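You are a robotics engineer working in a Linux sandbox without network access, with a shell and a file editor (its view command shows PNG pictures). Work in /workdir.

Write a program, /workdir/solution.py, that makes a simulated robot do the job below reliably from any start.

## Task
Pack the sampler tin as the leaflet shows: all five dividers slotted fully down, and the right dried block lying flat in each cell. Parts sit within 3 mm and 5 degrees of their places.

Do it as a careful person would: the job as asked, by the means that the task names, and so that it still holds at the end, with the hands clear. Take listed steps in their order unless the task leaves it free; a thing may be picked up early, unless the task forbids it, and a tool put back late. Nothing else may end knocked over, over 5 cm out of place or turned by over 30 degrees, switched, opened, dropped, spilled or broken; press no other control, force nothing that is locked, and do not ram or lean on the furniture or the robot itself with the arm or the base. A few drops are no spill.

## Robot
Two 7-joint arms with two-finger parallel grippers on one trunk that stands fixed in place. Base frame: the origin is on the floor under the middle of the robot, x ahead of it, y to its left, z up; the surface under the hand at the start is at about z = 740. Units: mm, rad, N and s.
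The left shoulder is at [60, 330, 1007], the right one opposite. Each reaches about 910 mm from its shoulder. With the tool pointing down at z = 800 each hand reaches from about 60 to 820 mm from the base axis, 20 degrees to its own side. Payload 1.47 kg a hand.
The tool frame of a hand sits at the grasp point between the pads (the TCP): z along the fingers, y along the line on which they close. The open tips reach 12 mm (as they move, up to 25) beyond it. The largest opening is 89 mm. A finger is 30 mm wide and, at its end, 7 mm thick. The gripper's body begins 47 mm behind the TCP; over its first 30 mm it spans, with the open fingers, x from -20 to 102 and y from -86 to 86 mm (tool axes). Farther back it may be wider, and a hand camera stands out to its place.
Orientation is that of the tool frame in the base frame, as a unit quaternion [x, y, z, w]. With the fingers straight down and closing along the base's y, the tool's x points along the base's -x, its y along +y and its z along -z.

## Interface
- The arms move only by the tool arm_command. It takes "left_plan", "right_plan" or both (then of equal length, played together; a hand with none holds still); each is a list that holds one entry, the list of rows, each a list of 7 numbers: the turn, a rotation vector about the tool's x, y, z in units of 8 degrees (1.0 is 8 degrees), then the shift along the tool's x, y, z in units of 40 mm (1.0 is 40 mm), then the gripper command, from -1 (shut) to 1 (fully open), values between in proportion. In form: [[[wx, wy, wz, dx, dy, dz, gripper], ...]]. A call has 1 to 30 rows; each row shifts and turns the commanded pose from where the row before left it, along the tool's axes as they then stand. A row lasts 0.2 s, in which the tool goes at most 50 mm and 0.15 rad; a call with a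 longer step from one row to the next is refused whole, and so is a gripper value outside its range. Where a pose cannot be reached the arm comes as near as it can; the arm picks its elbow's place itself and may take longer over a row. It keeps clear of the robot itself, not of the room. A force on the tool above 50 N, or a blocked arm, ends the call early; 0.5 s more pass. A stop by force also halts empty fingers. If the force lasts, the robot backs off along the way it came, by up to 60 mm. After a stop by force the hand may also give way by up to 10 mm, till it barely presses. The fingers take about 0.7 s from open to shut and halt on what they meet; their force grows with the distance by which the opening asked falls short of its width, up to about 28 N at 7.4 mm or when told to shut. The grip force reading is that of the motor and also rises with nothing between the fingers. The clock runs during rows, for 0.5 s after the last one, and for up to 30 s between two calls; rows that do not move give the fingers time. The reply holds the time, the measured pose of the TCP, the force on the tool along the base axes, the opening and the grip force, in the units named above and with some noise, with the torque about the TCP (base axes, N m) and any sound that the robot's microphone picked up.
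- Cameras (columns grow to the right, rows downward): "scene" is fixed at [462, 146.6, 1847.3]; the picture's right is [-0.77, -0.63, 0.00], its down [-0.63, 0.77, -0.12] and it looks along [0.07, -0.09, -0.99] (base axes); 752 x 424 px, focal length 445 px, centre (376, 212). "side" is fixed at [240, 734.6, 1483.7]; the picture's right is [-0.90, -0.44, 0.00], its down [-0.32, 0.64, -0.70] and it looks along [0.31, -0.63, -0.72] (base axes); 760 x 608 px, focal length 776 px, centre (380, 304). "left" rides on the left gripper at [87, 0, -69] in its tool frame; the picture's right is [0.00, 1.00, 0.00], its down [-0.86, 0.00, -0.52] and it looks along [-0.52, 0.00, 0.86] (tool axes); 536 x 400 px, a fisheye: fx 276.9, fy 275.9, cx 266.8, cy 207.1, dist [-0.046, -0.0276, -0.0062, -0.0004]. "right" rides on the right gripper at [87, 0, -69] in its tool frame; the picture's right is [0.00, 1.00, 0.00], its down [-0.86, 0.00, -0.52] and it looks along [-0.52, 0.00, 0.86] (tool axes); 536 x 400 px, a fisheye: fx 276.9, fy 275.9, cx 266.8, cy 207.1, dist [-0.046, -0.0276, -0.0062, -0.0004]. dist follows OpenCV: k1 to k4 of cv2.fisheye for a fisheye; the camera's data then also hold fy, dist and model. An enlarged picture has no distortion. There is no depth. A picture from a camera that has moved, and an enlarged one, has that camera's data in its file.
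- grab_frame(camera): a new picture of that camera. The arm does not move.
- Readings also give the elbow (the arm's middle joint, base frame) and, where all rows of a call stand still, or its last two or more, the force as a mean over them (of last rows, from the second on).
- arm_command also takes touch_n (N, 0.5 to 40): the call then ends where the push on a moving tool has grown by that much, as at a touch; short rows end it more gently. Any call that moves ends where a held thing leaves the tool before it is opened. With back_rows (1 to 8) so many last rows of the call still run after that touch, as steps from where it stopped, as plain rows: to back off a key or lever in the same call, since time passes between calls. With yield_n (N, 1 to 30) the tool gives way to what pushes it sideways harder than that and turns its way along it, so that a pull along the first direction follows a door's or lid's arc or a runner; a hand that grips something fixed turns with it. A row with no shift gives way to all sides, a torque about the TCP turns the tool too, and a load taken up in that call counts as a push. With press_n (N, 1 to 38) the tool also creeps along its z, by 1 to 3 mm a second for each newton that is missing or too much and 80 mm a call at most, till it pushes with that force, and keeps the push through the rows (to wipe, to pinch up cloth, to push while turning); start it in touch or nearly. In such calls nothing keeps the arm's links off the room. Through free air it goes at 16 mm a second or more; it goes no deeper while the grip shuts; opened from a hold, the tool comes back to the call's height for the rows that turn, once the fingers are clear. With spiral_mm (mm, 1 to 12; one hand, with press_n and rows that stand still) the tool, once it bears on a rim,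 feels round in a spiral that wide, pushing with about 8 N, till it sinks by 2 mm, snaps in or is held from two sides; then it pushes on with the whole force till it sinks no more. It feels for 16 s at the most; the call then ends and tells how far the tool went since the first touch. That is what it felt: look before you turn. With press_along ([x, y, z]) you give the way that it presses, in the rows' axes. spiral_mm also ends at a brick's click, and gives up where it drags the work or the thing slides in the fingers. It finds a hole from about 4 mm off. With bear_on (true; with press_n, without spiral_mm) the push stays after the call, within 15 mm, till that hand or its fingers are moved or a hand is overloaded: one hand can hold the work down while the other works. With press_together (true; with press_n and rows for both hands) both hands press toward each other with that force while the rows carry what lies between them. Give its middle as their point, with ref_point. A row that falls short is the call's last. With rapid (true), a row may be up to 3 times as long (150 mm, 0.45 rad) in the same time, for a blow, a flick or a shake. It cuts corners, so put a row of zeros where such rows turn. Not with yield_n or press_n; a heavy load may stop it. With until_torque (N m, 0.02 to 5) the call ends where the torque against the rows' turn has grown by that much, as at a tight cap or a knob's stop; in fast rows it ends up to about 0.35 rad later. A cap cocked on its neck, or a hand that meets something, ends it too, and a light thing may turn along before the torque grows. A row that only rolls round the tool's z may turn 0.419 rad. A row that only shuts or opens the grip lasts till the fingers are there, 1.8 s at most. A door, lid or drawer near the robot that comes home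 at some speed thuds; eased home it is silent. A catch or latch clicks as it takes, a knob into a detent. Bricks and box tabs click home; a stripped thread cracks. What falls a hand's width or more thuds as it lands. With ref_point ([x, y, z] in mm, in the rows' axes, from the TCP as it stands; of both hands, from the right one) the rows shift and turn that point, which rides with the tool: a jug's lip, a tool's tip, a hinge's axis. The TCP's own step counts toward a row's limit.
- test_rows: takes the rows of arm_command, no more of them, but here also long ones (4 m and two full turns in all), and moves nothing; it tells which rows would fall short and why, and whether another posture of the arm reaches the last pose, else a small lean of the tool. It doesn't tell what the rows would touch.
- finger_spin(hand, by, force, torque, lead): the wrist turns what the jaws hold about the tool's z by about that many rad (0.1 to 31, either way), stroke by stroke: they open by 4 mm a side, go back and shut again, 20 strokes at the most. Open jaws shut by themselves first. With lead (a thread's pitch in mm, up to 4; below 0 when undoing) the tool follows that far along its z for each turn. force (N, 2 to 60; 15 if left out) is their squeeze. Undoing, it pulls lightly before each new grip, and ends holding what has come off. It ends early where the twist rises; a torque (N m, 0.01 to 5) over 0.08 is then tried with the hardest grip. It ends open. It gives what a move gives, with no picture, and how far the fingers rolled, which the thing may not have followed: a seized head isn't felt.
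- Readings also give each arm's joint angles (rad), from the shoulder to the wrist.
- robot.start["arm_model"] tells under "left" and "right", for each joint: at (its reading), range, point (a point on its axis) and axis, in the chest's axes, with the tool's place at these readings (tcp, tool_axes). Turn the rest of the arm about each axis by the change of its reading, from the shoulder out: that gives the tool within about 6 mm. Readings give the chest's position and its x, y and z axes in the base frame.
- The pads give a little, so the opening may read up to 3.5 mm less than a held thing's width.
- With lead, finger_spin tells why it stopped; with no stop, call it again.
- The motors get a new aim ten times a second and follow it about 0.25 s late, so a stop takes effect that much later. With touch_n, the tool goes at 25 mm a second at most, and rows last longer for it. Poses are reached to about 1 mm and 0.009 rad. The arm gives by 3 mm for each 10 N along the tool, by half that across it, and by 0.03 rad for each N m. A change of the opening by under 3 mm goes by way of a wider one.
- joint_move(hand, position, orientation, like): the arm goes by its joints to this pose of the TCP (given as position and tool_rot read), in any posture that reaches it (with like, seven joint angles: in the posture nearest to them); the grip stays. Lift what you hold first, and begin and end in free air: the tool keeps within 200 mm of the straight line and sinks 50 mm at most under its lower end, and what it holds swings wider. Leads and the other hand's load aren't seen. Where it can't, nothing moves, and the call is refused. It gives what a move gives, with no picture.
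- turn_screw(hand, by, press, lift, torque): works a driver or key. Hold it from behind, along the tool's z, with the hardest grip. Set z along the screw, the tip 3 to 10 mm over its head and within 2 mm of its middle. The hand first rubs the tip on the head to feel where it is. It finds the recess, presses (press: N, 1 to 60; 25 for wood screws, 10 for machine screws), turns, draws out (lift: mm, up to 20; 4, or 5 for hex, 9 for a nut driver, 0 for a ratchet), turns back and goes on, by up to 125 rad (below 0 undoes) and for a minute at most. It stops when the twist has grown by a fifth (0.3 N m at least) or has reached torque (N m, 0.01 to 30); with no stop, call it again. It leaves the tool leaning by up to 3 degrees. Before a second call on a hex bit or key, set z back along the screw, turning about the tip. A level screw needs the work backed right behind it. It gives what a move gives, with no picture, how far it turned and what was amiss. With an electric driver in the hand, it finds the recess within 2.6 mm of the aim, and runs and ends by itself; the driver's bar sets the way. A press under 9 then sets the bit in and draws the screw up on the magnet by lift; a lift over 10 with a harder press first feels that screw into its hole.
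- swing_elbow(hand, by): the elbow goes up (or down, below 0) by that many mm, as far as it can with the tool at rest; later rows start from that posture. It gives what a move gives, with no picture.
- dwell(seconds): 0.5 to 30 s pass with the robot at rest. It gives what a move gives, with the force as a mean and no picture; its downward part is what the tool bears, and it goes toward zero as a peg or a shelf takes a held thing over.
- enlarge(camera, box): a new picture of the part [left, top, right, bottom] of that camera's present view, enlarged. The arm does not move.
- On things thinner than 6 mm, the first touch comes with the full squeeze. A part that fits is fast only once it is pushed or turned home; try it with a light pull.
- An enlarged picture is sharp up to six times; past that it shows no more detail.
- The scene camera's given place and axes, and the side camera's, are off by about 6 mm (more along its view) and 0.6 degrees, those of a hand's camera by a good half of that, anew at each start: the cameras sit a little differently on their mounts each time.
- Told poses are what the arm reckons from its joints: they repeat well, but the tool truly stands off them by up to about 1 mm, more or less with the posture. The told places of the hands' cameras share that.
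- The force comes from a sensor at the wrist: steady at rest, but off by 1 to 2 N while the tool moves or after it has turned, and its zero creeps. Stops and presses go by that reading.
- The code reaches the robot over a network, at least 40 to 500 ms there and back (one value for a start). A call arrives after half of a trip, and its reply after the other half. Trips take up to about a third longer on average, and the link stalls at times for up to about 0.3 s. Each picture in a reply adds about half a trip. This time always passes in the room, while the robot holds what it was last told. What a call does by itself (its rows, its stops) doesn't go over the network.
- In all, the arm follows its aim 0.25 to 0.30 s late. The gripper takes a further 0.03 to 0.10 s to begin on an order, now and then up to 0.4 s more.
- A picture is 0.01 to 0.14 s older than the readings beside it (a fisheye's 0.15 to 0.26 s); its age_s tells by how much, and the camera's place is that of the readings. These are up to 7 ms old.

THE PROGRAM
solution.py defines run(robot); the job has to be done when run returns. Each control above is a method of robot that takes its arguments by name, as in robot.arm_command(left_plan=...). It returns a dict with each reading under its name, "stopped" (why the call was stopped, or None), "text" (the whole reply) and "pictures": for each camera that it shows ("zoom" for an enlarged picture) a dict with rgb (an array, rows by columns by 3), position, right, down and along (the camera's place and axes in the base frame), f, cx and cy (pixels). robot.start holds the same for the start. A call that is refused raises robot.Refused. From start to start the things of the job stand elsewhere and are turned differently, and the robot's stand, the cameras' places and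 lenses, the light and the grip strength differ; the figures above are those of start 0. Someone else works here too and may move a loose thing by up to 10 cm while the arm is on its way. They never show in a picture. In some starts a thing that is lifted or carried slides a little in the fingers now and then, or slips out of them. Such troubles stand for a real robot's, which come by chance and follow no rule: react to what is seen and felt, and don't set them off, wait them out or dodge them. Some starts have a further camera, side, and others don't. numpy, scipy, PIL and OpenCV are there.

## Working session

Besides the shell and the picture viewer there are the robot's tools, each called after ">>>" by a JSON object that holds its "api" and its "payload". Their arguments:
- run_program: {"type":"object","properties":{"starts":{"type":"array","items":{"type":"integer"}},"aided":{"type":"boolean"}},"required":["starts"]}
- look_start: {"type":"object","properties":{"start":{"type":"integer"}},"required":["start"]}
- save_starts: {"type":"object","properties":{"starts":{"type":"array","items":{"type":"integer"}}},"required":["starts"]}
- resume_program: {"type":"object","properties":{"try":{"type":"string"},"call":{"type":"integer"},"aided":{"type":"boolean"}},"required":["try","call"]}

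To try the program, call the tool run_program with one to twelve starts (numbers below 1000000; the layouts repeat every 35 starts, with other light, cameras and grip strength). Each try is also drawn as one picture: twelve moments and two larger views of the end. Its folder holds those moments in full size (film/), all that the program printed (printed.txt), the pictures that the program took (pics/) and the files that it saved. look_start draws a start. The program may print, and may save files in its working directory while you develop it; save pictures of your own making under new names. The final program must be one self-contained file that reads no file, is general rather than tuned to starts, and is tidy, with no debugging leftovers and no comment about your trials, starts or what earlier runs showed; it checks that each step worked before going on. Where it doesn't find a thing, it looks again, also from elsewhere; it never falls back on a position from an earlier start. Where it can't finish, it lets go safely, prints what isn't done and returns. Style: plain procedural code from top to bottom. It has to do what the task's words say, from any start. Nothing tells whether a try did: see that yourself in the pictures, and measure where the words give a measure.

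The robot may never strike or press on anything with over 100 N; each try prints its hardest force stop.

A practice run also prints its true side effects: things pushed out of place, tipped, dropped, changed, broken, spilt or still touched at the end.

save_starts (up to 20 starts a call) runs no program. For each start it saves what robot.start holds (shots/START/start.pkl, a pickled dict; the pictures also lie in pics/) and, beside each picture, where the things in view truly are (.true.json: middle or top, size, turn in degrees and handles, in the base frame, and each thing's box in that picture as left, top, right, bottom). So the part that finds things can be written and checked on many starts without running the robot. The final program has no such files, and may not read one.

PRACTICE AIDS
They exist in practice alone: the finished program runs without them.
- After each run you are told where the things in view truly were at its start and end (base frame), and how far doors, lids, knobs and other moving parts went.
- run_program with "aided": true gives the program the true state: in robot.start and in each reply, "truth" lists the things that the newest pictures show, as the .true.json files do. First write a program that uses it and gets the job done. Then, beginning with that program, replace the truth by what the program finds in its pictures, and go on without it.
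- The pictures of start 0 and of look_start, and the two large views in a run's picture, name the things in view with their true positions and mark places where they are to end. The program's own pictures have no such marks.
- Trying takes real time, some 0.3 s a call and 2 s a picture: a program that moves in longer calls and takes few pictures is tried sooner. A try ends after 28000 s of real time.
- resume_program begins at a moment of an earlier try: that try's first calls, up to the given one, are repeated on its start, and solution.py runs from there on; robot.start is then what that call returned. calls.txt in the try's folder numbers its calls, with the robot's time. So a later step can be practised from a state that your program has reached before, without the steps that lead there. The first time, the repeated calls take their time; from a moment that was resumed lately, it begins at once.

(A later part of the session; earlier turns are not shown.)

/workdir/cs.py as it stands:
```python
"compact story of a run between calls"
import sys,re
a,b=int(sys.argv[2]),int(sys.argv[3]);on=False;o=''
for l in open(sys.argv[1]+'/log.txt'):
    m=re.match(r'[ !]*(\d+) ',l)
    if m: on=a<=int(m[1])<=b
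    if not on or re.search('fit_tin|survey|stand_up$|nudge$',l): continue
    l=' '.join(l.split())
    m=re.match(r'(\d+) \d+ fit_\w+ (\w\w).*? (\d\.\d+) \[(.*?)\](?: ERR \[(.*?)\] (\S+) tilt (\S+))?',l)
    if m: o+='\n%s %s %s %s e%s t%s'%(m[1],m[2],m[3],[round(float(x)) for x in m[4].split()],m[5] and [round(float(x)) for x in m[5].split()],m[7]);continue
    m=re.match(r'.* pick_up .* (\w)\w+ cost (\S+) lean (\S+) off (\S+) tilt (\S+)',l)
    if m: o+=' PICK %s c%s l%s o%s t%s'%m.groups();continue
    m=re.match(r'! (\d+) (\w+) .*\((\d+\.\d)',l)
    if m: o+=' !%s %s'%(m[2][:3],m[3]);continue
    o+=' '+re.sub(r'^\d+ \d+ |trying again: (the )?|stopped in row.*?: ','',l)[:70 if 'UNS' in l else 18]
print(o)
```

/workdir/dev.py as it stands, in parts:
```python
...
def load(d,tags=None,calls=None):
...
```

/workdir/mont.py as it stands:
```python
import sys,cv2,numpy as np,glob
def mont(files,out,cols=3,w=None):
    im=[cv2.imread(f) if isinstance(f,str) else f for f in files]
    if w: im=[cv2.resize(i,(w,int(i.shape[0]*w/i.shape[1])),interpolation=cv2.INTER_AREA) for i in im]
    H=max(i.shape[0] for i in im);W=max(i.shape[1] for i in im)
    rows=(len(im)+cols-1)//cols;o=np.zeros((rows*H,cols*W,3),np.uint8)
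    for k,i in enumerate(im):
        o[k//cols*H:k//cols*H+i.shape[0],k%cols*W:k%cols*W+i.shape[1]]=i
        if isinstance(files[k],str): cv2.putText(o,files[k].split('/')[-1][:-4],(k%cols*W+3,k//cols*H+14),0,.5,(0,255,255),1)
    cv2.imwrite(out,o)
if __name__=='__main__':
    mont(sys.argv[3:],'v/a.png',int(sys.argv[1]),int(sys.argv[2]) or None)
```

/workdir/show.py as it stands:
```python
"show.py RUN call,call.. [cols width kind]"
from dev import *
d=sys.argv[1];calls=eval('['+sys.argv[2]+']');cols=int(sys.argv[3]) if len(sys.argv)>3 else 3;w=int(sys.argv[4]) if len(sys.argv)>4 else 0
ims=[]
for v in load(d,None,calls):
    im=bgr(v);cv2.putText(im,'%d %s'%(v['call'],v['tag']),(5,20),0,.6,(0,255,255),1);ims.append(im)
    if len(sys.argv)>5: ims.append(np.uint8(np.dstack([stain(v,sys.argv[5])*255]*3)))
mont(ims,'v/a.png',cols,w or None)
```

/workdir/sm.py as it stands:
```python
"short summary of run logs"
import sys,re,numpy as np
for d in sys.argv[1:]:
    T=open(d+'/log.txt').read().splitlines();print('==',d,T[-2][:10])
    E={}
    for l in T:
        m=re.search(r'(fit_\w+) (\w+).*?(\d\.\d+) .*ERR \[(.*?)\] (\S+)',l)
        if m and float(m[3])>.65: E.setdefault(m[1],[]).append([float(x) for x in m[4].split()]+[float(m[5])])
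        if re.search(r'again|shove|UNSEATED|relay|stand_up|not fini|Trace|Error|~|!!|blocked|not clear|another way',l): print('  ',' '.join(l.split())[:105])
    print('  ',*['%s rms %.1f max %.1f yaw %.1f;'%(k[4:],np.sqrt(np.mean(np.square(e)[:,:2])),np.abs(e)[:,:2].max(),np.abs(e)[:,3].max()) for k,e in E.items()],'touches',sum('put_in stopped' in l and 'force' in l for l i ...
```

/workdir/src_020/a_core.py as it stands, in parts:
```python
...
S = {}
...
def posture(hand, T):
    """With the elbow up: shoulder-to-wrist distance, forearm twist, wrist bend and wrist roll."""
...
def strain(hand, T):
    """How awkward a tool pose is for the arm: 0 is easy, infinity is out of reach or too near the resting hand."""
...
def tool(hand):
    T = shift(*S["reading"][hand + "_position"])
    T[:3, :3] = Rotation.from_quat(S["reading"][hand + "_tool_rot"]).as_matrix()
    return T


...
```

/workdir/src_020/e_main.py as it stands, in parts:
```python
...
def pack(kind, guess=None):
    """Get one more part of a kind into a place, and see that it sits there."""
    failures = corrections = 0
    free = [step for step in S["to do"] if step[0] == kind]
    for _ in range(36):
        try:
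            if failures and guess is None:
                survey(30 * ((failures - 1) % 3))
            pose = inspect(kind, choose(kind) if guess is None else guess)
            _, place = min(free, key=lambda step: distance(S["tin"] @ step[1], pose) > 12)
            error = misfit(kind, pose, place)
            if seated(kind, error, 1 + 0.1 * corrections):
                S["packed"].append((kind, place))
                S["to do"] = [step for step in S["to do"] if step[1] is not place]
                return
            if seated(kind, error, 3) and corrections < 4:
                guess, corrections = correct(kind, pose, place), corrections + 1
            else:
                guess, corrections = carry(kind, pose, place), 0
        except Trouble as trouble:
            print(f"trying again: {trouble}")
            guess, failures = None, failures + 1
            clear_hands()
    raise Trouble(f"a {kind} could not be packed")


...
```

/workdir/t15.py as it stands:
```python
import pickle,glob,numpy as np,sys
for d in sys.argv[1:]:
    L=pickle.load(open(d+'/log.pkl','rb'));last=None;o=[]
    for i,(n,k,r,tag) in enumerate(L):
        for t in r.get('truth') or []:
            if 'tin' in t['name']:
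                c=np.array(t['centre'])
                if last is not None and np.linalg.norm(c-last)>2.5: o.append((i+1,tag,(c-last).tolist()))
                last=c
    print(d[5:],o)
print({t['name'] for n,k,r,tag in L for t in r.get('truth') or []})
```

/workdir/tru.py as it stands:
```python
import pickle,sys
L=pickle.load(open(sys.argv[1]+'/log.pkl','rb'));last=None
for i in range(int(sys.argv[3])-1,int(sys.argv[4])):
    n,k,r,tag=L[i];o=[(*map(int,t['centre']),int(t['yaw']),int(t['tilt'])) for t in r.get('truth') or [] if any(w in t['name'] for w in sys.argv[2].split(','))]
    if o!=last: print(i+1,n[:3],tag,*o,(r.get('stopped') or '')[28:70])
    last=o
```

>>> {"api": "run_program", "payload": {"starts": [70,36,44,49,52,88], "aided": true}}

```text
start 70: the program ran to its end; ended at 5658 s after 3072 calls; force stops 0; side effects: none; picture: runs/020_start70/film.png
truly, at the start (base frame, mm): sampler tin middle [629.0, 153.0, 758.0], turned 13.0 degrees; long divider middle [546.0, 385.0, 758.0], turned -90.0 degrees; long divider middle [591.0, 385.0, 758.0], turned -90.0 degrees; short divider middle [636.0, 385.0, 758.0], turned -90.0 degrees; short divider middle [681.0, 385.0, 758.0], turned -90.0 degrees; short divider middle [726.0, 385.0, 758.0], turned -90.0 degrees; dried beef block middle [529.0, -55.0, 771.0], turned -43.0 degrees; dried beef block middle [544.0, -145.0, 771.0], turned -87.0 degrees; dried beef block middle [546.0, -217.0, 771.0], turned -91.0 degrees; dried beef block middle [549.0, -289.0, 771.0], turned -86.0 degrees; dried strawberry block middle [615.0, -71.0, 771.0], turned -89.0 degrees; dried strawberry block middle [618.0, -143.0, 771.0], turned -88.0 degrees; dried corn block middle [620.0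, -214.0, 771.0], turned -84.0 degrees; dried corn block middle [623.0, -286.0, 771.0], turned -91.0 degrees; dried corn block middle [680.0, -51.0, 771.0], turned -157.0 degrees; dried corn block middle [691.0, -140.0, 771.0], turned -91.0 degrees
truly, at the end (base frame, mm): sampler tin middle [637.0, 151.0, 758.0], turned 12.0 degrees; long divider middle [632.0, 175.0, 760.0], turned -168.0 degrees; long divider middle [643.0, 126.0, 760.0], turned -168.0 degrees; short divider middle [637.0, 151.0, 760.0], turned 102.0 degrees; short divider middle [686.0, 161.0, 760.0], turned 102.0 degrees; short divider middle [589.0, 140.0, 760.0], turned 103.0 degrees; dried beef block middle [700.0, 216.0, 765.0], turned -77.0 degrees; dried beef block middle [613.0, 145.0, 765.0], turned 11.0 degrees; dried beef block middle [663.0, 156.0, 765.0], turned 11.0 degrees; dried beef block middle [575.0, 85.0, 765.0], turned 12.0 degrees; dried strawberry block middle [615.0, -71.0, 771.0], turned -89.0 degrees; dried strawberry block middle [618.0, -143.0, 771.0], turned -88.0 degrees; dried corn block middle [620.0, -214.0, 771.0], turned -84.0 degrees; dried corn block middle [623.0, -286.0, 771.0], turned -91.0 degrees; dried corn block middle [680.0, -51.0, 771.0], turned -157.0 degrees; dried corn block middle [691.0, -140.0, 771.0], turned -91.0 degrees

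start 36: the program ran to its end; ended at 2550 s after 1747 calls; force stops 0; side effects: none; picture: runs/020_start36/film.png
truly, at the start (base frame, mm): sampler tin middle [657.0, 58.0, 758.0], turned 179.0 degrees; long divider middle [596.0, 336.0, 758.0], turned -85.0 degrees; long divider middle [641.0, 340.0, 758.0], turned -85.0 degrees; short divider middle [686.0, 344.0, 758.0], turned -85.0 degrees; short divider middle [731.0, 348.0, 758.0], turned -85.0 degrees; short divider middle [775.0, 352.0, 758.0], turned -85.0 degrees; dried beef block middle [612.0, -117.0, 771.0], turned -88.0 degrees; dried beef block middle [612.0, -189.0, 771.0], turned -89.0 degrees; dried beef block middle [612.0, -261.0, 771.0], turned -93.0 degrees; dried beef block middle [628.0, -383.0, 763.0], turned 93.0 degrees; dried strawberry block middle [686.0, -117.0, 771.0], turned -91.0 degrees; dried strawberry block middle [686.0, -189.0, 771.0], turned -90.0 degrees; dried corn block middle [686.0, -261.0, 771.0], turned -86.0 degrees; dried corn block middle [686.0, -333.0, 771.0], turned -93.0 degrees; dried corn block middle [760.0, -117.0, 771.0], turned -93.0 degrees; dried corn block middle [760.0, -189.0, 771.0], turned -93.0 degrees
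truly, at the end (base frame, mm): sampler tin middle [657.0, 59.0, 758.0], turned 179.0 degrees; long divider middle [658.0, 84.0, 760.0], turned 179.0 degrees; long divider middle [657.0, 34.0, 760.0], turned 179.0 degrees; short divider middle [657.0, 59.0, 760.0], turned 89.0 degrees; short divider middle [707.0, 58.0, 760.0], turned -91.0 degrees; short divider middle [607.0, 60.0, 760.0], turned 89.0 degrees; dried beef block middle [735.0, 109.0, 765.0], turned -92.0 degrees; dried beef block middle [632.0, 61.0, 765.0], turned 179.0 degrees; dried beef block middle [683.0, 60.0, 765.0], turned -91.0 degrees; dried beef block middle [581.0, 10.0, 765.0], turned 90.0 degrees; dried strawberry block middle [582.0, 112.0, 765.0], turned -91.0 degrees; dried strawberry block middle [732.0, 8.0, 765.0], turned 88.0 degrees; dried corn block middle [582.0, 62.0, 765.0], turned 91.0 degrees; dried corn block middle [633.0, 111.0, 765.0], turned 178.0 degrees; dried corn block middle [682.0, 9.0, 765.0], turned -89.0 degrees; dried corn block middle [733.0, 59.0, 765.0], turned -2.0 degrees

start 44: the program ran to its end; ended at 3842 s after 2488 calls; force stops 0; side effects: none; picture: runs/020_start44/film.png
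truly, at the start (base frame, mm): sampler tin middle [668.0, 55.0, 758.0], turned 172.0 degrees; long divider middle [546.0, 285.0, 758.0], turned -90.0 degrees; long divider middle [591.0, 285.0, 758.0], turned -90.0 degrees; short divider middle [636.0, 285.0, 758.0], turned -90.0 degrees; short divider middle [681.0, 285.0, 758.0], turned -90.0 degrees; short divider middle [726.0, 285.0, 758.0], turned -90.0 degrees; dried beef block middle [587.0, -112.0, 759.0], turned 98.0 degrees; dried beef block middle [579.0, -240.0, 771.0], turned -87.0 degrees; dried beef block middle [581.0, -312.0, 771.0], turned -92.0 degrees; dried beef block middle [583.0, -413.0, 771.0], turned 78.0 degrees; dried strawberry block middle [651.0, -166.0, 771.0], turned -90.0 degrees; dried strawberry block middle [653.0, -238.0, 771.0], turned -89.0 degrees; dried corn block middle [655.0, -310.0, 771.0], turned -85.0 degrees; dried corn block middle [657.0, -382.0, 771.0], turned -92.0 degrees; dried corn block middle [725.0, -164.0, 771.0], turned -91.0 degrees; dried corn block middle [727.0, -236.0, 771.0], turned -92.0 degrees
truly, at the end (base frame, mm): sampler tin middle [669.0, 56.0, 758.0], turned 171.0 degrees; long divider middle [673.0, 81.0, 760.0], turned -9.0 degrees; long divider middle [665.0, 31.0, 760.0], turned 171.0 degrees; short divider middle [669.0, 56.0, 760.0], turned 81.0 degrees; short divider middle [719.0, 48.0, 760.0], turned -99.0 degrees; short divider middle [620.0, 64.0, 760.0], turned 81.0 degrees; dried beef block middle [696.0, 52.0, 765.0], turned 171.0 degrees; dried beef block middle [751.0, 94.0, 765.0], turned -9.0 degrees; dried beef block middle [645.0, 60.0, 765.0], turned -98.0 degrees; dried beef block middle [586.0, 18.0, 765.0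], turned 171.0 degrees; dried strawberry block middle [651.0, -166.0, 771.0], turned -90.0 degrees; dried strawberry block middle [653.0, -238.0, 771.0], turned -89.0 degrees; dried corn block middle [655.0, -310.0, 771.0], turned -85.0 degrees; dried corn block middle [657.0, -382.0, 771.0], turned -92.0 degrees; dried corn block middle [725.0, -164.0, 771.0], turned -91.0 degrees; dried corn block middle [727.0, -236.0, 771.0], turned -92.0 degrees

start 49: the program ran to its end; ended at 6941 s after 4976 calls; force stops 0; side effects: none; picture: runs/020_start49/film.png
truly, at the start (base frame, mm): sampler tin middle [616.0, 110.0, 758.0], turned -2.0 degrees; long divider middle [531.0, 425.0, 758.0], turned -60.0 degrees; long divider middle [570.0, 448.0, 758.0], turned -60.0 degrees; short divider middle [609.0, 471.0, 758.0], turned -60.0 degrees; short divider middle [648.0, 493.0, 758.0], turned -60.0 degrees; short divider middle [687.0, 516.0, 758.0], turned -60.0 degrees; dried beef block middle [562.0, -17.0, 771.0], turned -88.0 degrees; dried beef block middle [562.0, -89.0, 771.0], turned -89.0 degrees; dried beef block middle [562.0, -161.0, 771.0], turned -93.0 degrees; dried beef block middle [562.0, -233.0, 771.0], turned -88.0 degrees; dried strawberry block middle [636.0, -17.0, 771.0], turned -91.0 degrees; dried strawberry block middle [636.0, -89.0, 771.0], turned -90.0 degrees; dried corn block middle [636.0, -161.0, 771.0], turned -86.0 degrees; dried corn block middle [636.0, -233.0, 771.0], turned -93.0 degrees; dried corn block middle [710.0, -17.0, 771.0], turned -93.0 degrees; dried corn block middle [710.0, -89.0, 771.0], turned -93.0 degrees
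truly, at the end (base frame, mm): sampler tin middle [501.0, 269.0, 757.0], turned -36.0 degrees; long divider middle [515.0, 290.0, 760.0], turned -36.0 degrees; long divider middle [486.0, 249.0, 759.0], turned -36.0 degrees; short divider middle [501.0, 269.0, 759.0], turned -126.0 degrees; short divider middle [541.0, 240.0, 761.0], turned -125.0 degrees; short divider middle [460.0, 299.0, 758.0], turned -126.0 degrees; dried beef block middle [591.0, 265.0, 767.0], turned -127.0 degrees; dried beef block middle [411.0, 273.0, 761.0], turned -125.0 degrees; dried beef block middle [480.0, 281.0, 764.0], turned -36.0 degrees; dried beef block middle [520.0, 255.0, 765.0], turned 144.0 degrees; dried strawberry block middle [532.0, 184.0, 765.0], turned -36.0 degrees; dried strawberry block middle [469.0, 354.0, 763.0], turned -126.0 degrees; dried corn block middle [440.0, 315.0, 762.0], turned 144.0 degrees; dried corn block middle [510.0, 324.0, 765.0], turned -37.0 degrees; dried corn block middle [492.0, 209.0, 764.0], turned -36.0 degrees; dried corn block middle [561.0, 225.0, 766.0], turned -36.0 degrees

start 52: the program ran to its end; ended at 2383 s after 1709 calls; force stops 0; side effects: none; picture: runs/020_start52/film.png
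truly, at the start (base frame, mm): sampler tin middle [661.0, 19.0, 758.0], turned -22.0 degrees; long divider middle [597.0, 293.0, 758.0], turned -89.0 degrees; long divider middle [642.0, 294.0, 758.0], turned -89.0 degrees; short divider middle [687.0, 294.0, 758.0], turned -89.0 degrees; short divider middle [732.0, 295.0, 758.0], turned -89.0 degrees; short divider middle [777.0, 295.0, 758.0], turned -89.0 degrees; dried beef block middle [573.0, -172.0, 771.0], turned -83.0 degrees; dried beef block middle [580.0, -244.0, 771.0], turned -84.0 degrees; dried beef block middle [586.0, -316.0, 771.0], turned -88.0 degrees; dried beef block middle [606.0, -438.0, 764.0], turned 39.0 degrees; dried strawberry block middle [645.0, -141.0, 771.0], turned 73.0 degrees; dried strawberry block middle [653.0, -237.0, 771.0], turned -85.0 degrees; dried corn block middle [660.0, -309.0, 771.0], turned -81.0 degrees; dried corn block middle [666.0, -381.0, 771.0], turned -88.0 degrees; dried corn block middle [721.0, -159.0, 771.0], turned -87.0 degrees; dried corn block middle [727.0, -231.0, 771.0], turned -88.0 degrees
truly, at the end (base frame, mm): sampler tin middle [663.0, 20.0, 758.0], turned -22.0 degrees; long divider middle [671.0, 43.0, 760.0], turned 158.0 degrees; long divider middle [653.0, -4.0, 760.0], turned 158.0 degrees; short divider middle [662.0, 20.0, 760.0], turned 69.0 degrees; short divider middle [709.0, 1.0, 760.0], turned 68.0 degrees; short divider middle [616.0, 38.0, 760.0], turned 69.0 degrees; dried beef block middle [752.0, 39.0, 765.0], turned -112.0 degrees; dried beef block middle [640.0, 29.0, 765.0], turned -22.0 degrees; dried beef block middle [685.0, 12.0, 765.0], turned -20.0 degrees; dried beef block middle [574.0, 2.0, 765.0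], turned -22.0 degrees; dried strawberry block middle [612.0, 95.0, 765.0], turned 69.0 degrees; dried strawberry block middle [715.0, -55.0, 765.0], turned -22.0 degrees; dried corn block middle [659.0, 78.0, 765.0], turned 68.0 degrees; dried corn block middle [593.0, 48.0, 765.0], turned -24.0 degrees; dried corn block middle [733.0, -9.0, 765.0], turned -112.0 degrees; dried corn block middle [669.0, -37.0, 765.0], turned -111.0 degrees

start 88: the program ran to its end; ended at 1920 s after 1437 calls; force stops 0; side effects: none; picture: runs/020_start88/film.png
truly, at the start (base frame, mm): sampler tin middle [579.0, 76.0, 758.0], turned -5.0 degrees; long divider middle [553.0, 330.0, 758.0], turned -64.0 degrees; long divider middle [593.0, 350.0, 758.0], turned -64.0 degrees; short divider middle [634.0, 370.0, 758.0], turned -64.0 degrees; short divider middle [674.0, 390.0, 758.0], turned -64.0 degrees; short divider middle [715.0, 409.0, 758.0], turned -64.0 degrees; dried beef block middle [567.0, -65.0, 765.0], turned 95.0 degrees; dried beef block middle [556.0, -196.0, 771.0], turned -85.0 degrees; dried beef block middle [561.0, -267.0, 771.0], turned -90.0 degrees; dried beef block middle [565.0, -339.0, 771.0], turned -85.0 degrees; dried strawberry block middle [626.0, -119.0, 771.0], turned -88.0 degrees; dried strawberry block middle [630.0, -191.0, 771.0], turned -87.0 degrees; dried corn block middle [634.0, -263.0, 771.0], turned -83.0 degrees; dried corn block middle [639.0, -335.0, 771.0], turned -90.0 degrees; dried corn block middle [699.0, -115.0, 771.0], turned -89.0 degrees; dried corn block middle [704.0, -186.0, 771.0], turned -90.0 degrees
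truly, at the end (base frame, mm): sampler tin middle [580.0, 77.0, 758.0], turned -6.0 degrees; long divider middle [583.0, 102.0, 760.0], turned -6.0 degrees; long divider middle [578.0, 52.0, 760.0], turned -6.0 degrees; short divider middle [580.0, 77.0, 760.0], turned -96.0 degrees; short divider middle [630.0, 72.0, 760.0], turned -96.0 degrees; short divider middle [530.0, 82.0, 760.0], turned -96.0 degrees; dried beef block middle [500.0, 36.0, 765.0], turned 83.0 degrees; dried beef block middle [661.0, 119.0, 765.0], turned -96.0 degrees; dried beef block middle [556.0, 81.0, 765.0], turned -96.0 degrees; dried beef block middle [607.0, 77.0, 765.0], turned -96.0 degrees; dried strawberry block middle [512.0, 136.0, 765.0], turned 174.0 degrees; dried strawberry block middle [650.0, 19.0, 765.0], turned -6.0 degrees; dried corn block middle [561.0, 131.0, 765.0], turned 85.0 degrees; dried corn block middle [507.0, 87.0, 765.0], turned 85.0 degrees; dried corn block middle [656.0, 70.0, 765.0], turned 174.0 degrees; dried corn block middle [599.0, 25.0, 765.0], turned -96.0 degrees
```

```bash
cd /workdir && python sm.py runs/020_* | sed 's/trying again: //' | head -130
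```

```text
== runs/020_start36 1741 2538 
   SABOTAGE long divider 0.85
   UNSEATED long divider [ 0.9 -0.1 0.9 -0.3 0.5 0.2]
   UNSEATED beef [ 2.1 1.3 0. -0.4 -0.3 -0.3]
   SABOTAGE corn 0.85
   787 1157 relay
   SABOTAGE corn 1.00
   UNSEATED corn [-1. 5.3 3.9 89.9 5.5 2.8]
   936 1383 relay
   965 1427 relay
   SABOTAGE corn 0.89
   1113 1657 relay
   1144 1702 relay
   1173 1744 relay
   SABOTAGE corn 0.88
   UNSEATED corn [ 15.9 -22.7 22. -0.4 -0.3 -6.3]
   SABOTAGE strawberry 0.88
   SABOTAGE strawberry 0.72
   UNSEATED strawberry [-1.5 1.9 0.3 -0.1 -0.2 -1.7]
   tin rms 1.1 max 3.1 yaw 0.6; divider rms 0.9 max 1.9 yaw 0.5; block rms 0.7 max 1.5 yaw 22.0; touches 0 measure 13
== runs/020_start44 trying aga
   SABOTAGE beef 0.58
   551 762 relay
   585 806 relay
   661 907 relay
   ! 662 pick_up stopped in row 19 (right hand): the arm was blocked; the com (869.8, -0.8)
   stopped in row 19 (right hand): the arm was blocked; the commanded pose is now the measured
   713 990 relay
   ! 714 pick_up stopped in row 18 (right hand): the arm was blocked; the com (864.7, -0.9)
   stopped in row 18 (right hand): the arm was blocked; the commanded pose is now the measured
   765 1071 relay
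   ! 766 pick_up stopped in row 19 (right hand): the arm was blocked; the com (860.8, -0.8)
   stopped in row 19 (right hand): the arm was blocked; the commanded pose is now the measured
   817 1159 relay
   ! 818 pick_up stopped in row 19 (right hand): the arm was blocked; the com (864.5, -0.8)
   stopped in row 19 (right hand): the arm was blocked; the commanded pose is now the measured
   ! 821 let_go stopped in row 3 (right hand): the arm was blocked; the comm (876.4, -0.8)
   869 1240 relay
   ! 870 pick_up stopped in row 19 (right hand): the arm was blocked; the com (865.6, -1.1)
   stopped in row 19 (right hand): the arm was blocked; the commanded pose is now the measured
   ! 873 let_go stopped in row 3 (right hand): the arm was blocked; the comm (877.1, -0.9)
   921 1319 relay
   ! 922 pick_up stopped in row 19 (right hand): the arm was blocked; the com (867.2, -1.1)
   stopped in row 19 (right hand): the arm was blocked; the commanded pose is now the measured
   973 1399 relay
   ! 974 pick_up stopped in row 19 (right hand): the arm was blocked; the com (867.0, -0.9)
   stopped in row 19 (right hand): the arm was blocked; the commanded pose is now the measured
   1025 1481 relay
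   ! 1026 pick_up stopped in row 19 (right hand): the arm was blocked; the com (861.3, -1.3)
   stopped in row 19 (right hand): the arm was blocked; the commanded pose is now the measured
   1077 1563 relay
   ! 1078 pick_up stopped in row 19 (right hand): the arm was blocked; the com (865.4, -1.7)
   stopped in row 19 (right hand): the arm was blocked; the commanded pose is now the measured
   1129 1649 relay
   ! 1130 pick_up stopped in row 19 (right hand): the arm was blocked; the com (864.3, -1.2)
   stopped in row 19 (right hand): the arm was blocked; the commanded pose is now the measured
   1181 1730 relay
   ! 1182 pick_up stopped in row 19 (right hand): the arm was blocked; the com (864.0, -1.2)
   stopped in row 19 (right hand): the arm was blocked; the commanded pose is now the measured
   1233 1813 relay
   ! 1234 pick_up stopped in row 19 (right hand): the arm was blocked; the com (866.1, -1.3)
   stopped in row 19 (right hand): the arm was blocked; the commanded pose is now the measured
   1285 1899 relay
   ! 1286 pick_up stopped in row 19 (right hand): the arm was blocked; the com (864.6, -0.9)
   stopped in row 19 (right hand): the arm was blocked; the commanded pose is now the measured
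   1337 1983 relay
   ! 1338 pick_up stopped in row 19 (right hand): the arm was blocked; the com (866.0, -1.0)
   stopped in row 19 (right hand): the arm was blocked; the commanded pose is now the measured
   1389 2066 relay
   ! 1390 pick_up stopped in row 18 (right hand): the arm was blocked; the com (862.6, -0.9)
   stopped in row 18 (right hand): the arm was blocked; the commanded pose is now the measured
   1441 2149 relay
   ! 1442 pick_up stopped in row 18 (right hand): the arm was blocked; the com (863.5, -1.1)
   stopped in row 18 (right hand): the arm was blocked; the commanded pose is now the measured
   1493 2236 relay
   ! 1494 pick_up stopped in row 19 (right hand): the arm was blocked; the com (867.9, -1.3)
   stopped in row 19 (right hand): the arm was blocked; the commanded pose is now the measured
   1545 2318 relay
   ! 1546 pick_up stopped in row 19 (right hand): the arm was blocked; the com (864.3, -1.3)
   stopped in row 19 (right hand): the arm was blocked; the commanded pose is now the measured
   1597 2402 relay
   ! 1598 pick_up stopped in row 19 (right hand): the arm was blocked; the com (862.6, -0.8)
   stopped in row 19 (right hand): the arm was blocked; the commanded pose is now the measured
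   1649 2485 relay
   ! 1650 pick_up stopped in row 18 (right hand): the arm was blocked; the com (862.6, -1.0)
   stopped in row 18 (right hand): the arm was blocked; the commanded pose is now the measured
   1701 2568 relay
   ! 1702 pick_up stopped in row 19 (right hand): the arm was blocked; the com (868.0, -1.0)
   stopped in row 19 (right hand): the arm was blocked; the commanded pose is now the measured
   1753 2649 relay
   ! 1754 pick_up stopped in row 19 (right hand): the arm was blocked (hand on (866.4, -0.2)
   stopped in row 19 (right hand): the arm was blocked (hand on something outside); the comman
   1805 2729 relay
   ! 1806 pick_up stopped in row 19 (right hand): the arm was blocked; the com (862.7, -0.6)
   stopped in row 19 (right hand): the arm was blocked; the commanded pose is now the measured
   1857 2812 relay
   ! 1858 pick_up stopped in row 19 (right hand): the arm was blocked; the com (864.4, -0.7)
   stopped in row 19 (right hand): the arm was blocked; the commanded pose is now the measured
   1909 2898 relay
   ! 1910 pick_up stopped in row 19 (right hand): the arm was blocked; the com (864.5, -0.7)
   stopped in row 19 (right hand): the arm was blocked; the commanded pose is now the measured
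   ! 1913 let_go stopped in row 3 (right hand): the arm was blocked; the comm (869.3, -0.9)
   1961 2978 relay
   ! 1962 pick_up stopped in row 19 (right hand): the arm was blocked; the com (867.5, -0.9)
   stopped in row 19 (right hand): the arm was blocked; the commanded pose is now the measured
   2013 3063 relay
   ! 2014 pick_up stopped in row 18 (right hand): the arm was blocked; the com (864.1, -0.5)
   stopped in row 18 (right hand): the arm was blocked; the commanded pose is now the measured
   2065 3150 relay
   ! 2066 pick_up stopped in row 19 (right hand): the arm was blocked; the com (867.3, -0.5)
   stopped in row 19 (right hand): the arm was blocked; the commanded pose is now the measured
   2117 3233 relay
   ! 2118 pick_up stopped in row 19 (right hand): the arm was blocked; the com (866.1, -0.8)
   stopped in row 19 (right hand): the arm was blocked; the commanded pose is now the measured
   2169 3318 relay
   ! 2170 pick_up stopped in row 19 (right hand): the arm was blocked; the com (866.0, -0.7)
   stopped in row 19 (right hand): the arm was blocked; the commanded pose is now the measured
   2221 3406 relay
   ! 2222 pick_up stopped in row 19 (right hand): the arm was blocked; the com (866.0, -0.7)
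   stopped in row 19 (right hand): the arm was blocked; the commanded pose is now the measured
   2273 3490 relay
   ! 2274 pick_up stopped in row 19 (right hand): the arm was blocked; the com (863.4, -0.5)
   stopped in row 19 (right hand): the arm was blocked; the commanded pose is now the measured
   2325 3570 relay
   ! 2326 pick_up stopped in row 19 (right hand): the arm was blocked; the com (868.4, -0.9)
   stopped in row 19 (right hand): the arm was blocked; the commanded pose is now the measured
   2377 3655 relay
   ! 2378 pick_up stopped in row 18 (right hand): the arm was blocked; the com (863.6, -0.7)
   stopped in row 18 (right hand): the arm was blocked; the commanded pose is now the measured
   2429 3737 relayException ignored on flushing sys.stdout:
BrokenPipeError: [Errno 32] Broken pipe
```

```bash
cd /workdir && python cs.py runs/020_start44 640 720; python - <<'EOF'
from dev import *
L=pickle.load(open('runs/020_start44/log.pkl','rb'))
for c in (659,662,714,1754):
    n,k,r,t=L[c-1];S['reading']=r;T=tool('right');print(c,T[:3,3],T[:3,2],T[:3,0],r['right_joint angles'],r['right_elbow'],np.array(posture('right',T)),strain('right',T))
import json
st=pickle.load(open(sorted(glob.glob('shots/*/start.pkl'))[0],'rb'));m=st['arm_model']['right'];print([j['range'] for j in (m['joints'] if 'joints' in m else [])] or m.keys())
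EOF
python cs.py runs/020_start70 560 1300 | head -24
```

```text
649 be 0.98 [586, 17, 765] e[0, -1, 0] t2.1/180 SEATED beef [-0.1 
661 pe 1.0 [712, -446, 761] eNone tNone relay PICK r c6.3 l30 o0 t59 !pic 869.8 the arm was blocke
713 pe 1.0 [712, -445, 761] eNone tNone relay PICK r c6.2 l30 o0 t59 !pic 864.7 the arm was blocke
659 [ 615.7 -430.7  863.4] [ 0.33 -0.07 -0.94] [ 0.93 -0.17  0.34] [-0.293, 0.26, 0.113, 2.166, -0.086, 0.37, 0.066] [182.1, -361.0, 1277.1] [413.96   0.86  21.19  -0.88] 0.7757548736026854
662 [ 701.  -460.6  869.8] [ 0.17  0.79 -0.59] [0.22 0.55 0.81] [-0.852, 1.079, 0.691, 1.094, 0.33, 1.328, -1.789] [268.1, -516.9, 1109.9] [614.61  51.05  86.78 114.78] 0.27932023551328583
714 [ 692.4 -468.5  864.7] [ 0.19  0.76 -0.62] [0.3  0.56 0.77] [-0.764, 0.949, 0.457, 1.197, 0.531, 1.299, -1.827] [268.0, -497.2, 1139.1] [601.68  49.99  82.37 112.38] 0.18884046412998592
1754 [ 704.6 -465.8  866.4] [ 0.13  0.77 -0.62] [0.16 0.61 0.78] [-0.719, 1.065, 0.48, 0.988, 0.452, 1.415, -1.901] [285.9, -496.0, 1107.8] [624.06  48.    88.48 116.44] 0.6035354768170087
dict_keys(['at', 'range', 'point', 'axis', 'slides', 'tcp', 'tool_axes'])

591 pe 1.0 [693, -348, 761] eNone tNone relay PICK r c5.2 l30 o0 t60 !pic 862.8 the arm was blocke
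643 pe 1.0 [693, -349, 761] eNone tNone relay PICK r c5.1 l30 o0 t60 !pic 875.8 the arm was blocke
695 pe 1.0 [693, -348, 762] eNone tNone relay PICK r c5.2 l30 o0 t60 !pic 865.1 the arm was blocke
747 pe 1.0 [693, -348, 761] eNone tNone relay PICK r c5.2 l30 o0 t60 !pic 864.1 the arm was blocke
799 pe 0.99 [693, -348, 762] eNone tNone relay PICK r c5.2 l30 o0 t59 !pic 865.0 the arm was blocke
851 pe 1.0 [693, -349, 762] eNone tNone relay PICK r c5.1 l30 o0 t60 !pic 867.2 the arm was blocke
903 pe 0.99 [693, -348, 761] eNone tNone relay PICK r c5.2 l30 o0 t60 !pic 867.9 the arm was blocke
955 pe 1.0 [693, -349, 761] eNone tNone relay PICK r c5.1 l30 o0 t59 !pic 864.2 the arm was blocke
1007 pe 1.0 [693, -348, 761] eNone tNone relay PICK r c5.2 l30 o0 t60 !pic 873.2 the arm was blocke
1059 pe 1.0 [693, -348, 761] eNone tNone relay PICK r c5.2 l30 o0 t60 !pic 872.4 the arm was blocke
1111 pe 1.0 [693, -349, 762] eNone tNone relay PICK r c5.1 l30 o0 t60 !pic 863.5 the arm was blocke
1160 pe 0.99 [694, -213, 771] eNone tNone relay PICK r c0.4 l0 o0 t0 close_on 40.5 5.0
1192 pe 0.99 [431, -2, 755] eNone tNone PICK l c2.1 l0 o0 t0 close_on 40.8 4.9
1230 pe 0.92 [652, 205, 765] eNone tNone SEATED pea [ 0.3 -
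1245 pe 1.0 [693, -349, 761] eNone tNone relay PICK r c5.1 l30 o0 t59 !pic 866.7 the arm was blocke
1297 pe 1.0 [693, -348, 761] eNone tNone relay PICK r c5.1 l30 o0 t60 !pic 867.0 the arm was blocke
```

View /workdir/runs/020_start44/film.png

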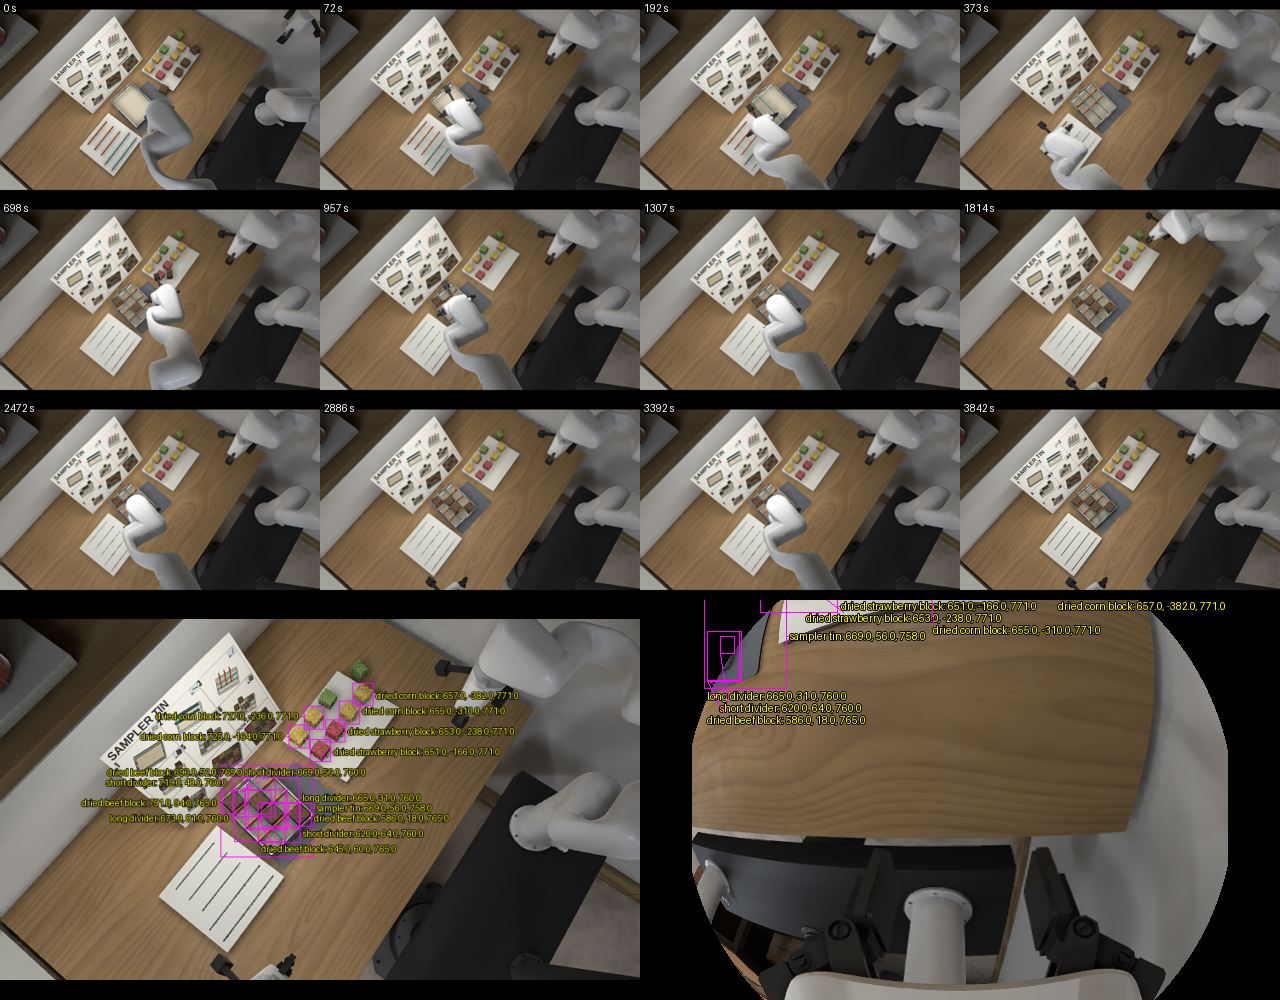

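```bash
cd /workdir && python t15.py runs/020_start49 runs/020_start70 | cut -c1-900; python sm.py runs/020_start49 | sed 's/trying again: //' | cut -c1-70 | head -24; python cs.py runs/020_start36 1100 1210
```

```text
020_start49 [(1163, 'nudge', [-29.0, 5.0, 0.0]), (1164, 'nudge', [-114.0, 5.0, -1.0]), (1691, 'nudge', [-11.0, 8.0, 0.0]), (1692, 'nudge', [-5.0, 5.0, -1.0]), (1952, 'nudge', [-1.0, 34.0, 1.0]), (1953, 'nudge', [35.0, 104.0, 1.0])]
020_start70 [(186, 'put_in', [3.0, -1.0, 0.0])]
{'short divider', 'sampler tin', 'dried beef block', 'dried strawberry block', 'long divider', 'dried corn block'}
== runs/020_start49 trying aga
   ! 112 put_in stopped in row 5 (left hand): it sank and bears again,
   SABOTAGE long divider 1.00
   UNSEATED long divider [1.2 7.7 0.5 0. 0.4 0.1]
   531 723 relay
   the beef does not go in
   UNSEATED beef [ 2.5 0.2 0.1 -0.2 -0.1 -0. ]
   the beef has moved
   SABOTAGE corn 0.99
   936 1268 relay
   the fingers met something beside the corn
   990 1351 relay
   the fingers met something beside the corn
   1042 1436 relay
   the fingers met something beside the corn
   1103 1524 relay
   the fingers met something beside the corn
   1157 1606 shove
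   the fingers met something beside the corn
   1246 1746 relay
   the fingers met something beside the corn
   1304 1833 relay
   the fingers met something beside the corn
   1356 1917 relay

1113 co 1.0 [729, 1, 770] e[0, 1, 0] t89.8/90 relay PICK l c21.3 l90 o0 t15 close_on 32.0 9.4
1144 co 0.98 [430, -1, 761] e[0, 1, 0] t87.8/90 relay PICK l c20.1 l90 o0 t2 close_on 42.0 11.4 !set 796.8
1173 co 1.0 [430, 2, 761] e[0, 1, 0] t89.3/90 relay PICK l c10.8 l45 o0 t46 close_on 42.4 10.3
1202 co 1.0 [429, 1, 757] e[0, 1, 1] t0.2/180 PICK l c2.4 l10 o0 t10 close_on 42.0 10.8
```

```bash
cd /workdir && python cs.py runs/020_start49 520 680; python tru.py runs/020_start49 tin,beef 580 640 | cut -c1-175 | awk 'NR%3==1' | head -12; python cs.py runs/020_start49 880 2300; python sm.py runs/020_start49 | sed 's/trying again: //' | cut -c1-70 | tail -n +25 | sed 's/[0-9]* [0-9]* //' | sort | uniq -c | sort -rn | head -12;  python show.py runs/020_start49 '*range(926,945),*range(1146,1158)' 5 340
```

```text
531 be 1.0 [597, 112, 760] e[3, 0, -5] t89.5/0 relay PICK l c21.0 l90 o0 t2 close_on 40.8 5.9
563 be 1.0 [434, -67, 756] e[2, 0, 0] t1.3/0 PICK l c0.6 l0 o0 t0 close_on 40.4 7.3 !put 825.1 !put 824.8 !put 824.0 !put 824.1 beef does not go i
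654 be 0.99 [646, 110, 766] e[2, 0, 1] t2.2/0 UNSEATED beef [ 2.5 0.2 0.1 -0.2 -0.1 -0. ] !nud 805.4
673 be 0.99 [645, 110, 765] e[2, 0, 0] t1.8/0 SEATED beef [ 0.9 
580 dwe put_in (617, 110, 758, -2, 0) (694, 159, 765, -92, 0) (641, 111, 836, 178, 1) (562, -161, 771, -93, 0) (643, 111, 765, 178, 0) 
585 arm put_in (617, 110, 758, -2, 0) (694, 159, 765, -92, 0) (642, 110, 837, 179, 0) (562, -161, 771, -93, 0) (643, 111, 765, 178, 0) 
590 arm put_in (617, 110, 758, -2, 0) (694, 159, 765, -92, 0) (643, 110, 797, 179, 0) (562, -161, 771, -93, 0) (644, 110, 765, 178, 0) : the force on the tool changed by as mu
594 arm put_in (617, 110, 758, -2, 0) (694, 159, 765, -92, 0) (640, 110, 809, 179, 1) (562, -161, 771, -93, 0) (644, 110, 765, 178, 0) 
598 arm put_in (617, 110, 758, -2, 0) (694, 159, 765, -92, 0) (642, 110, 797, 179, 1) (562, -161, 771, -93, 0) (645, 110, 765, 178, 0) : the force on the tool changed by as mu
602 arm put_in (617, 110, 758, -2, 0) (694, 159, 765, -92, 0) (641, 110, 811, 179, 1) (562, -161, 771, -93, 0) (645, 110, 765, 178, 0) 
606 arm set_down (617, 110, 758, -2, 0) (694, 158, 765, -92, 0) (430, -67, 758, -135, 1) (562, -161, 771, -93, 0) (644, 110, 765, 178, 0) 
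 close_on 42.0 10.9 SABOTAGE corn 0.99
936 co 1.0 [591, 109, 766] e[1, 0, 1] t1.3/0 relay PICK l c62.4 l0 o0 t0 !pic 800.9 fingers met someth
990 co 1.0 [591, 109, 766] e[1, 0, 1] t1.0/0 relay PICK l c59.5 l5 o0 t5 !pic 802.2 fingers met someth
1042 co 1.0 [591, 109, 765] e[0, 0, 0] t1.2/0 relay PICK r c60.6 l10 o0 t10 !pic 801.3 fingers met someth
1103 co 1.0 [593, 109, 765] e[1, 0, 0] t0.8/0 relay PICK l c58.9 l15 o0 t15 !pic 806.0 fingers met someth
1157 co 0.98 [593, 109, 766] e[1, 0, 1] t1.2/0 shove !nud 805.8
1189 co 0.95 [448, 122, 764] e[1, 0, 0] t1.6/2 PICK l c1.8 l0 o0 t0 !pic 800.7 fingers met someth
1246 co 0.99 [448, 121, 763] e[1, -1, 0] t2.6/2 relay PICK l c54.3 l0 o0 t0 !pic 800.1 fingers met someth
1304 co 0.99 [448, 121, 764] e[1, 0, 0] t1.5/2 relay PICK l c51.8 l5 o0 t5 !pic 798.8 fingers met someth
1356 co 1.0 [450, 121, 764] e[0, 0, 0] t2.2/2 relay PICK r c53.9 l10 o0 t10 !pic 804.3 fingers met someth
1417 co 0.99 [450, 121, 763] e[0, 0, 0] t2.2/2 shove a part is out of r
1465 co 0.98 [450, 121, 763] e[0, 0, 0] t2.0/2 relay PICK l c50.6 l0 o0 t0 !pic 800.8 fingers met someth
1519 co 0.98 [450, 121, 763] e[0, 0, 0] t1.5/2 relay PICK l c53.4 l5 o0 t5 !pic 799.3 fingers met someth
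1571 co 0.99 [452, 121, 762] e[0, -1, 0] t2.2/2 relay PICK l c53.4 l15 o0 t15 !pic 804.4 fingers met someth
1625 co 0.98 [452, 121, 763] e[0, -1, 0] t1.9/2 relay PICK r c53.7 l10 o0 t10 !pic 800.4 fingers met someth
1682 co 0.99 [454, 120, 763] e[0, -1, 0] t1.9/2 shove !nud 803.9
1723 co 1.0 [439, 144, 763] e[0, 0, 0] t1.5/2 relay PICK l c45.4 l0 o0 t0 !pic 801.3 fingers met someth
1780 co 1.0 [439, 144, 763] e[0, 0, 0] t1.9/2 relay PICK l c47.4 l0 o0 t0 !pic 801.5 fingers met someth
1835 co 1.0 [439, 144, 764] e[0, 0, 1] t1.8/2 relay PICK l c51.5 l15 o0 t15 !pic 804.4 fingers met someth
1889 co 0.99 [439, 144, 763] e[0, 0, 0] t1.2/2 relay PICK l c46.5 l15 o0 t15 !pic 804.7 fingers met someth
1948 co 1.0 [439, 144, 762] e[0, 0, -1] t1.3/2 shove !nud 803.7
1978 co 0.98 [478, 291, 764] e[0, 0, 0] t1.6/2 PICK l c1.8 l0 o0 t0 !pic 801.9 fingers met someth
2043 co 0.99 [478, 292, 764] e[0, 1, 0] t0.9/2 relay PICK l c52.6 l5 o0 t5 !pic 802.6 fingers met someth
2100 co 1.0 [478, 292, 764] e[0, 1, 0] t1.4/2 relay PICK l c57.7 l15 o0 t15 !pic 804.2 fingers met someth
2154 co 1.0 [479, 292, 765] e[1, 1, 1] t1.7/2 relay PICK l c58.5 l15 o0 t15 !pic 801.9 fingers met someth
2210 co 0.99 [480, 291, 764] e[0, 1, 0] t2.1/2 shove !nud 804.2
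2266 co 0.99 [479, 292, 765] e[0, 1, 1] t1.0/2 relay PICK l c44.7 l0 o0 t0 !pic 799.4 fingers met someth
     37  the tin was not found
     17  the fingers met something beside the corn
      2  SABOTAGE strawberry 1.00
      1  tin rms 1.2 max 2.8 yaw 1.3; divider rms 1.1 max 2.1 yaw 0.7; block
      1  the beef is not where it was
      1  not finished: a corn could not be packed; not in place: corn
      1  a part is out of reach
      1  UNSEATED pea [ 1.7 -3.4 -0.1 -0.1 0.1 0.1]
      1  UNSEATED pea [ 1. -4.1 -0. -0. -0. -0.2]
      1  UNSEATED corn [-0. 2.1 0. -0. -0.1 -2. ]
      1  UNSEATED beef [-0.9 -2.9 -3. -0.8 1.9 0.5]
      1  UNSEATED beef [ 2.8 -0.2 -0.8 -0.6 1.5 -0.1]
```

View /workdir/v/a.png

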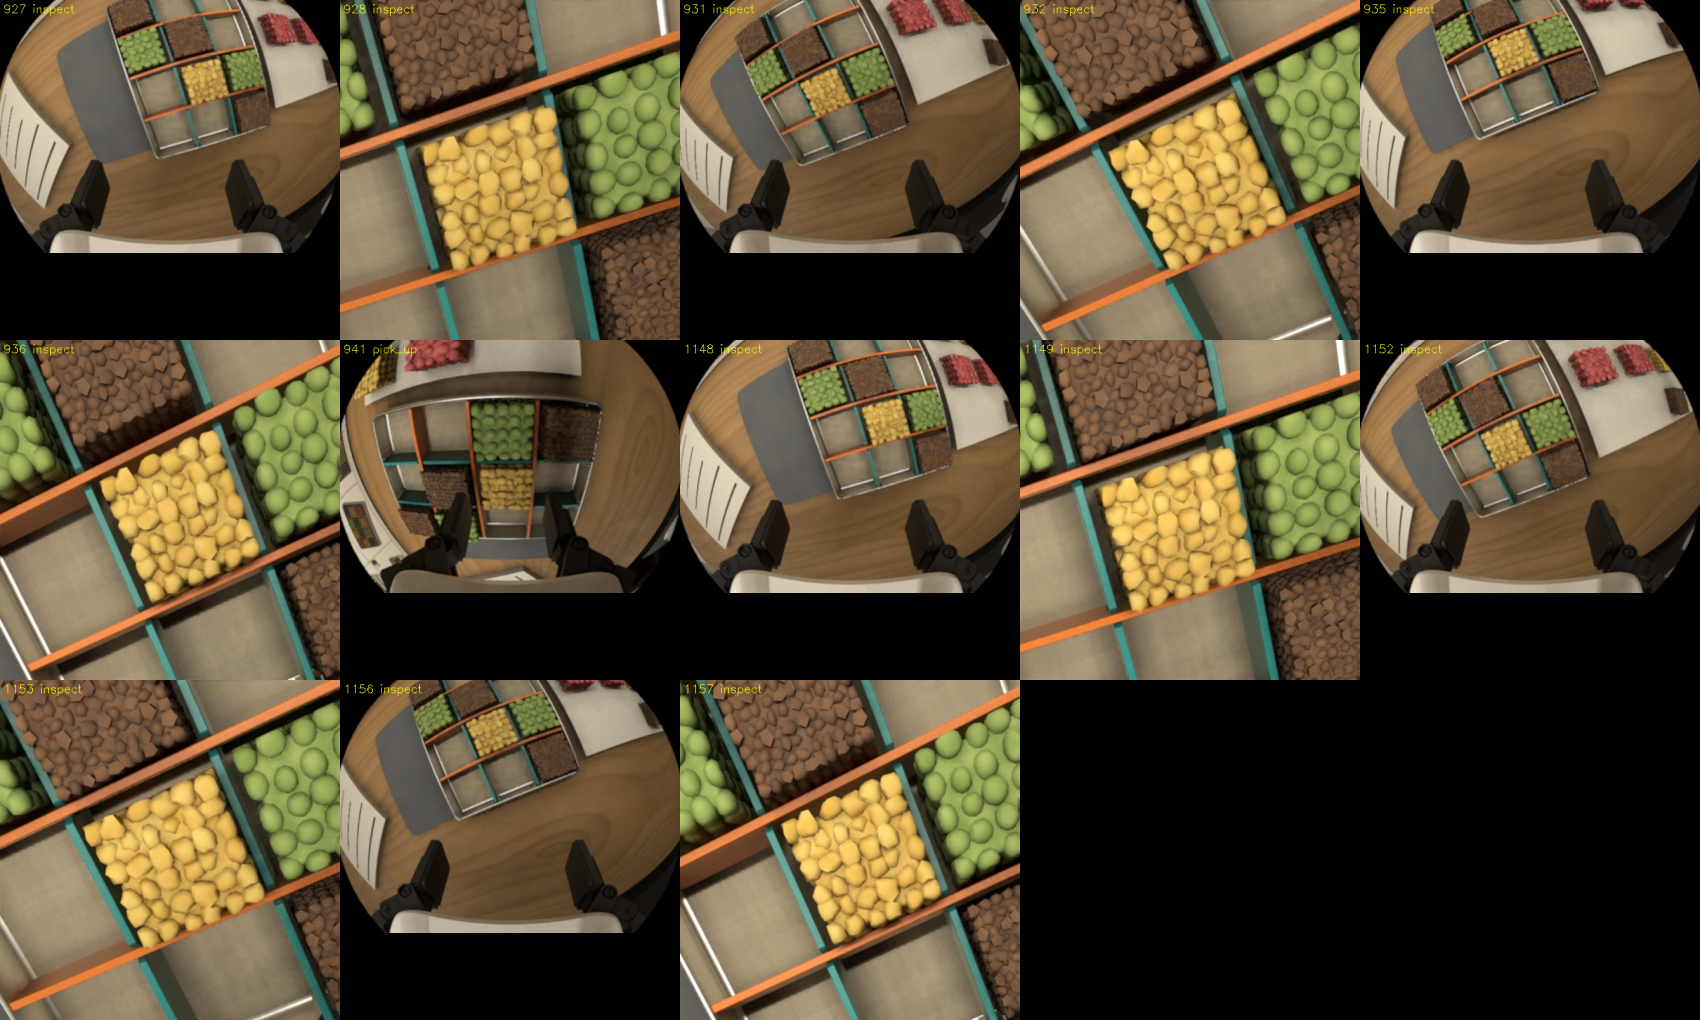

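```bash
cd /workdir && awk '$1>=462 && $1<=532' runs/020_start49/log.txt | cut -c1-130; python show.py runs/020_start49 '*range(506,532)' 8 230 beef
```

```text
 481  662 fit_tin inspect 1.0 [0.2 0.4 0.1] ERR [1.4 1.1 0.4] 0.1 tilt 0.3/0
 481  662 fit_block beef 0.99 [595.5 112.6 765.3] ERR [1.5 0.6 0.3] 0.3 tilt 2.2/0
 496  678 fit_block beef 0.98 [ 562.4 -231.9  771.7] ERR [0.4 1.1 0.7] 0.3 tilt 0.5/0
 496  678 pick_up beef right cost 1.6 lean 10 off 0 tilt 10
 505  694 close_on 40.8 6.3
 510  701 fit_tin put_in 1.0 [-1.2  0.6 -0.1] ERR [0.3 1.8 0.8] -0.0 tilt 0.2/0
 531  723 fit_tin inspect 1.0 [-0.4 -0.2  0.1] ERR [-0.2  1.6  0.6] 0.1 tilt 0.2/0
 531  723 fit_block beef 1.0 [596.8 111.5 759.8] ERR [ 2.8 -0.5 -5.2] 12.4 tilt 89.5/0
 531  723 relay
 531  723 pick_up beef left cost 21.0 lean 90 off 0 tilt 2
```

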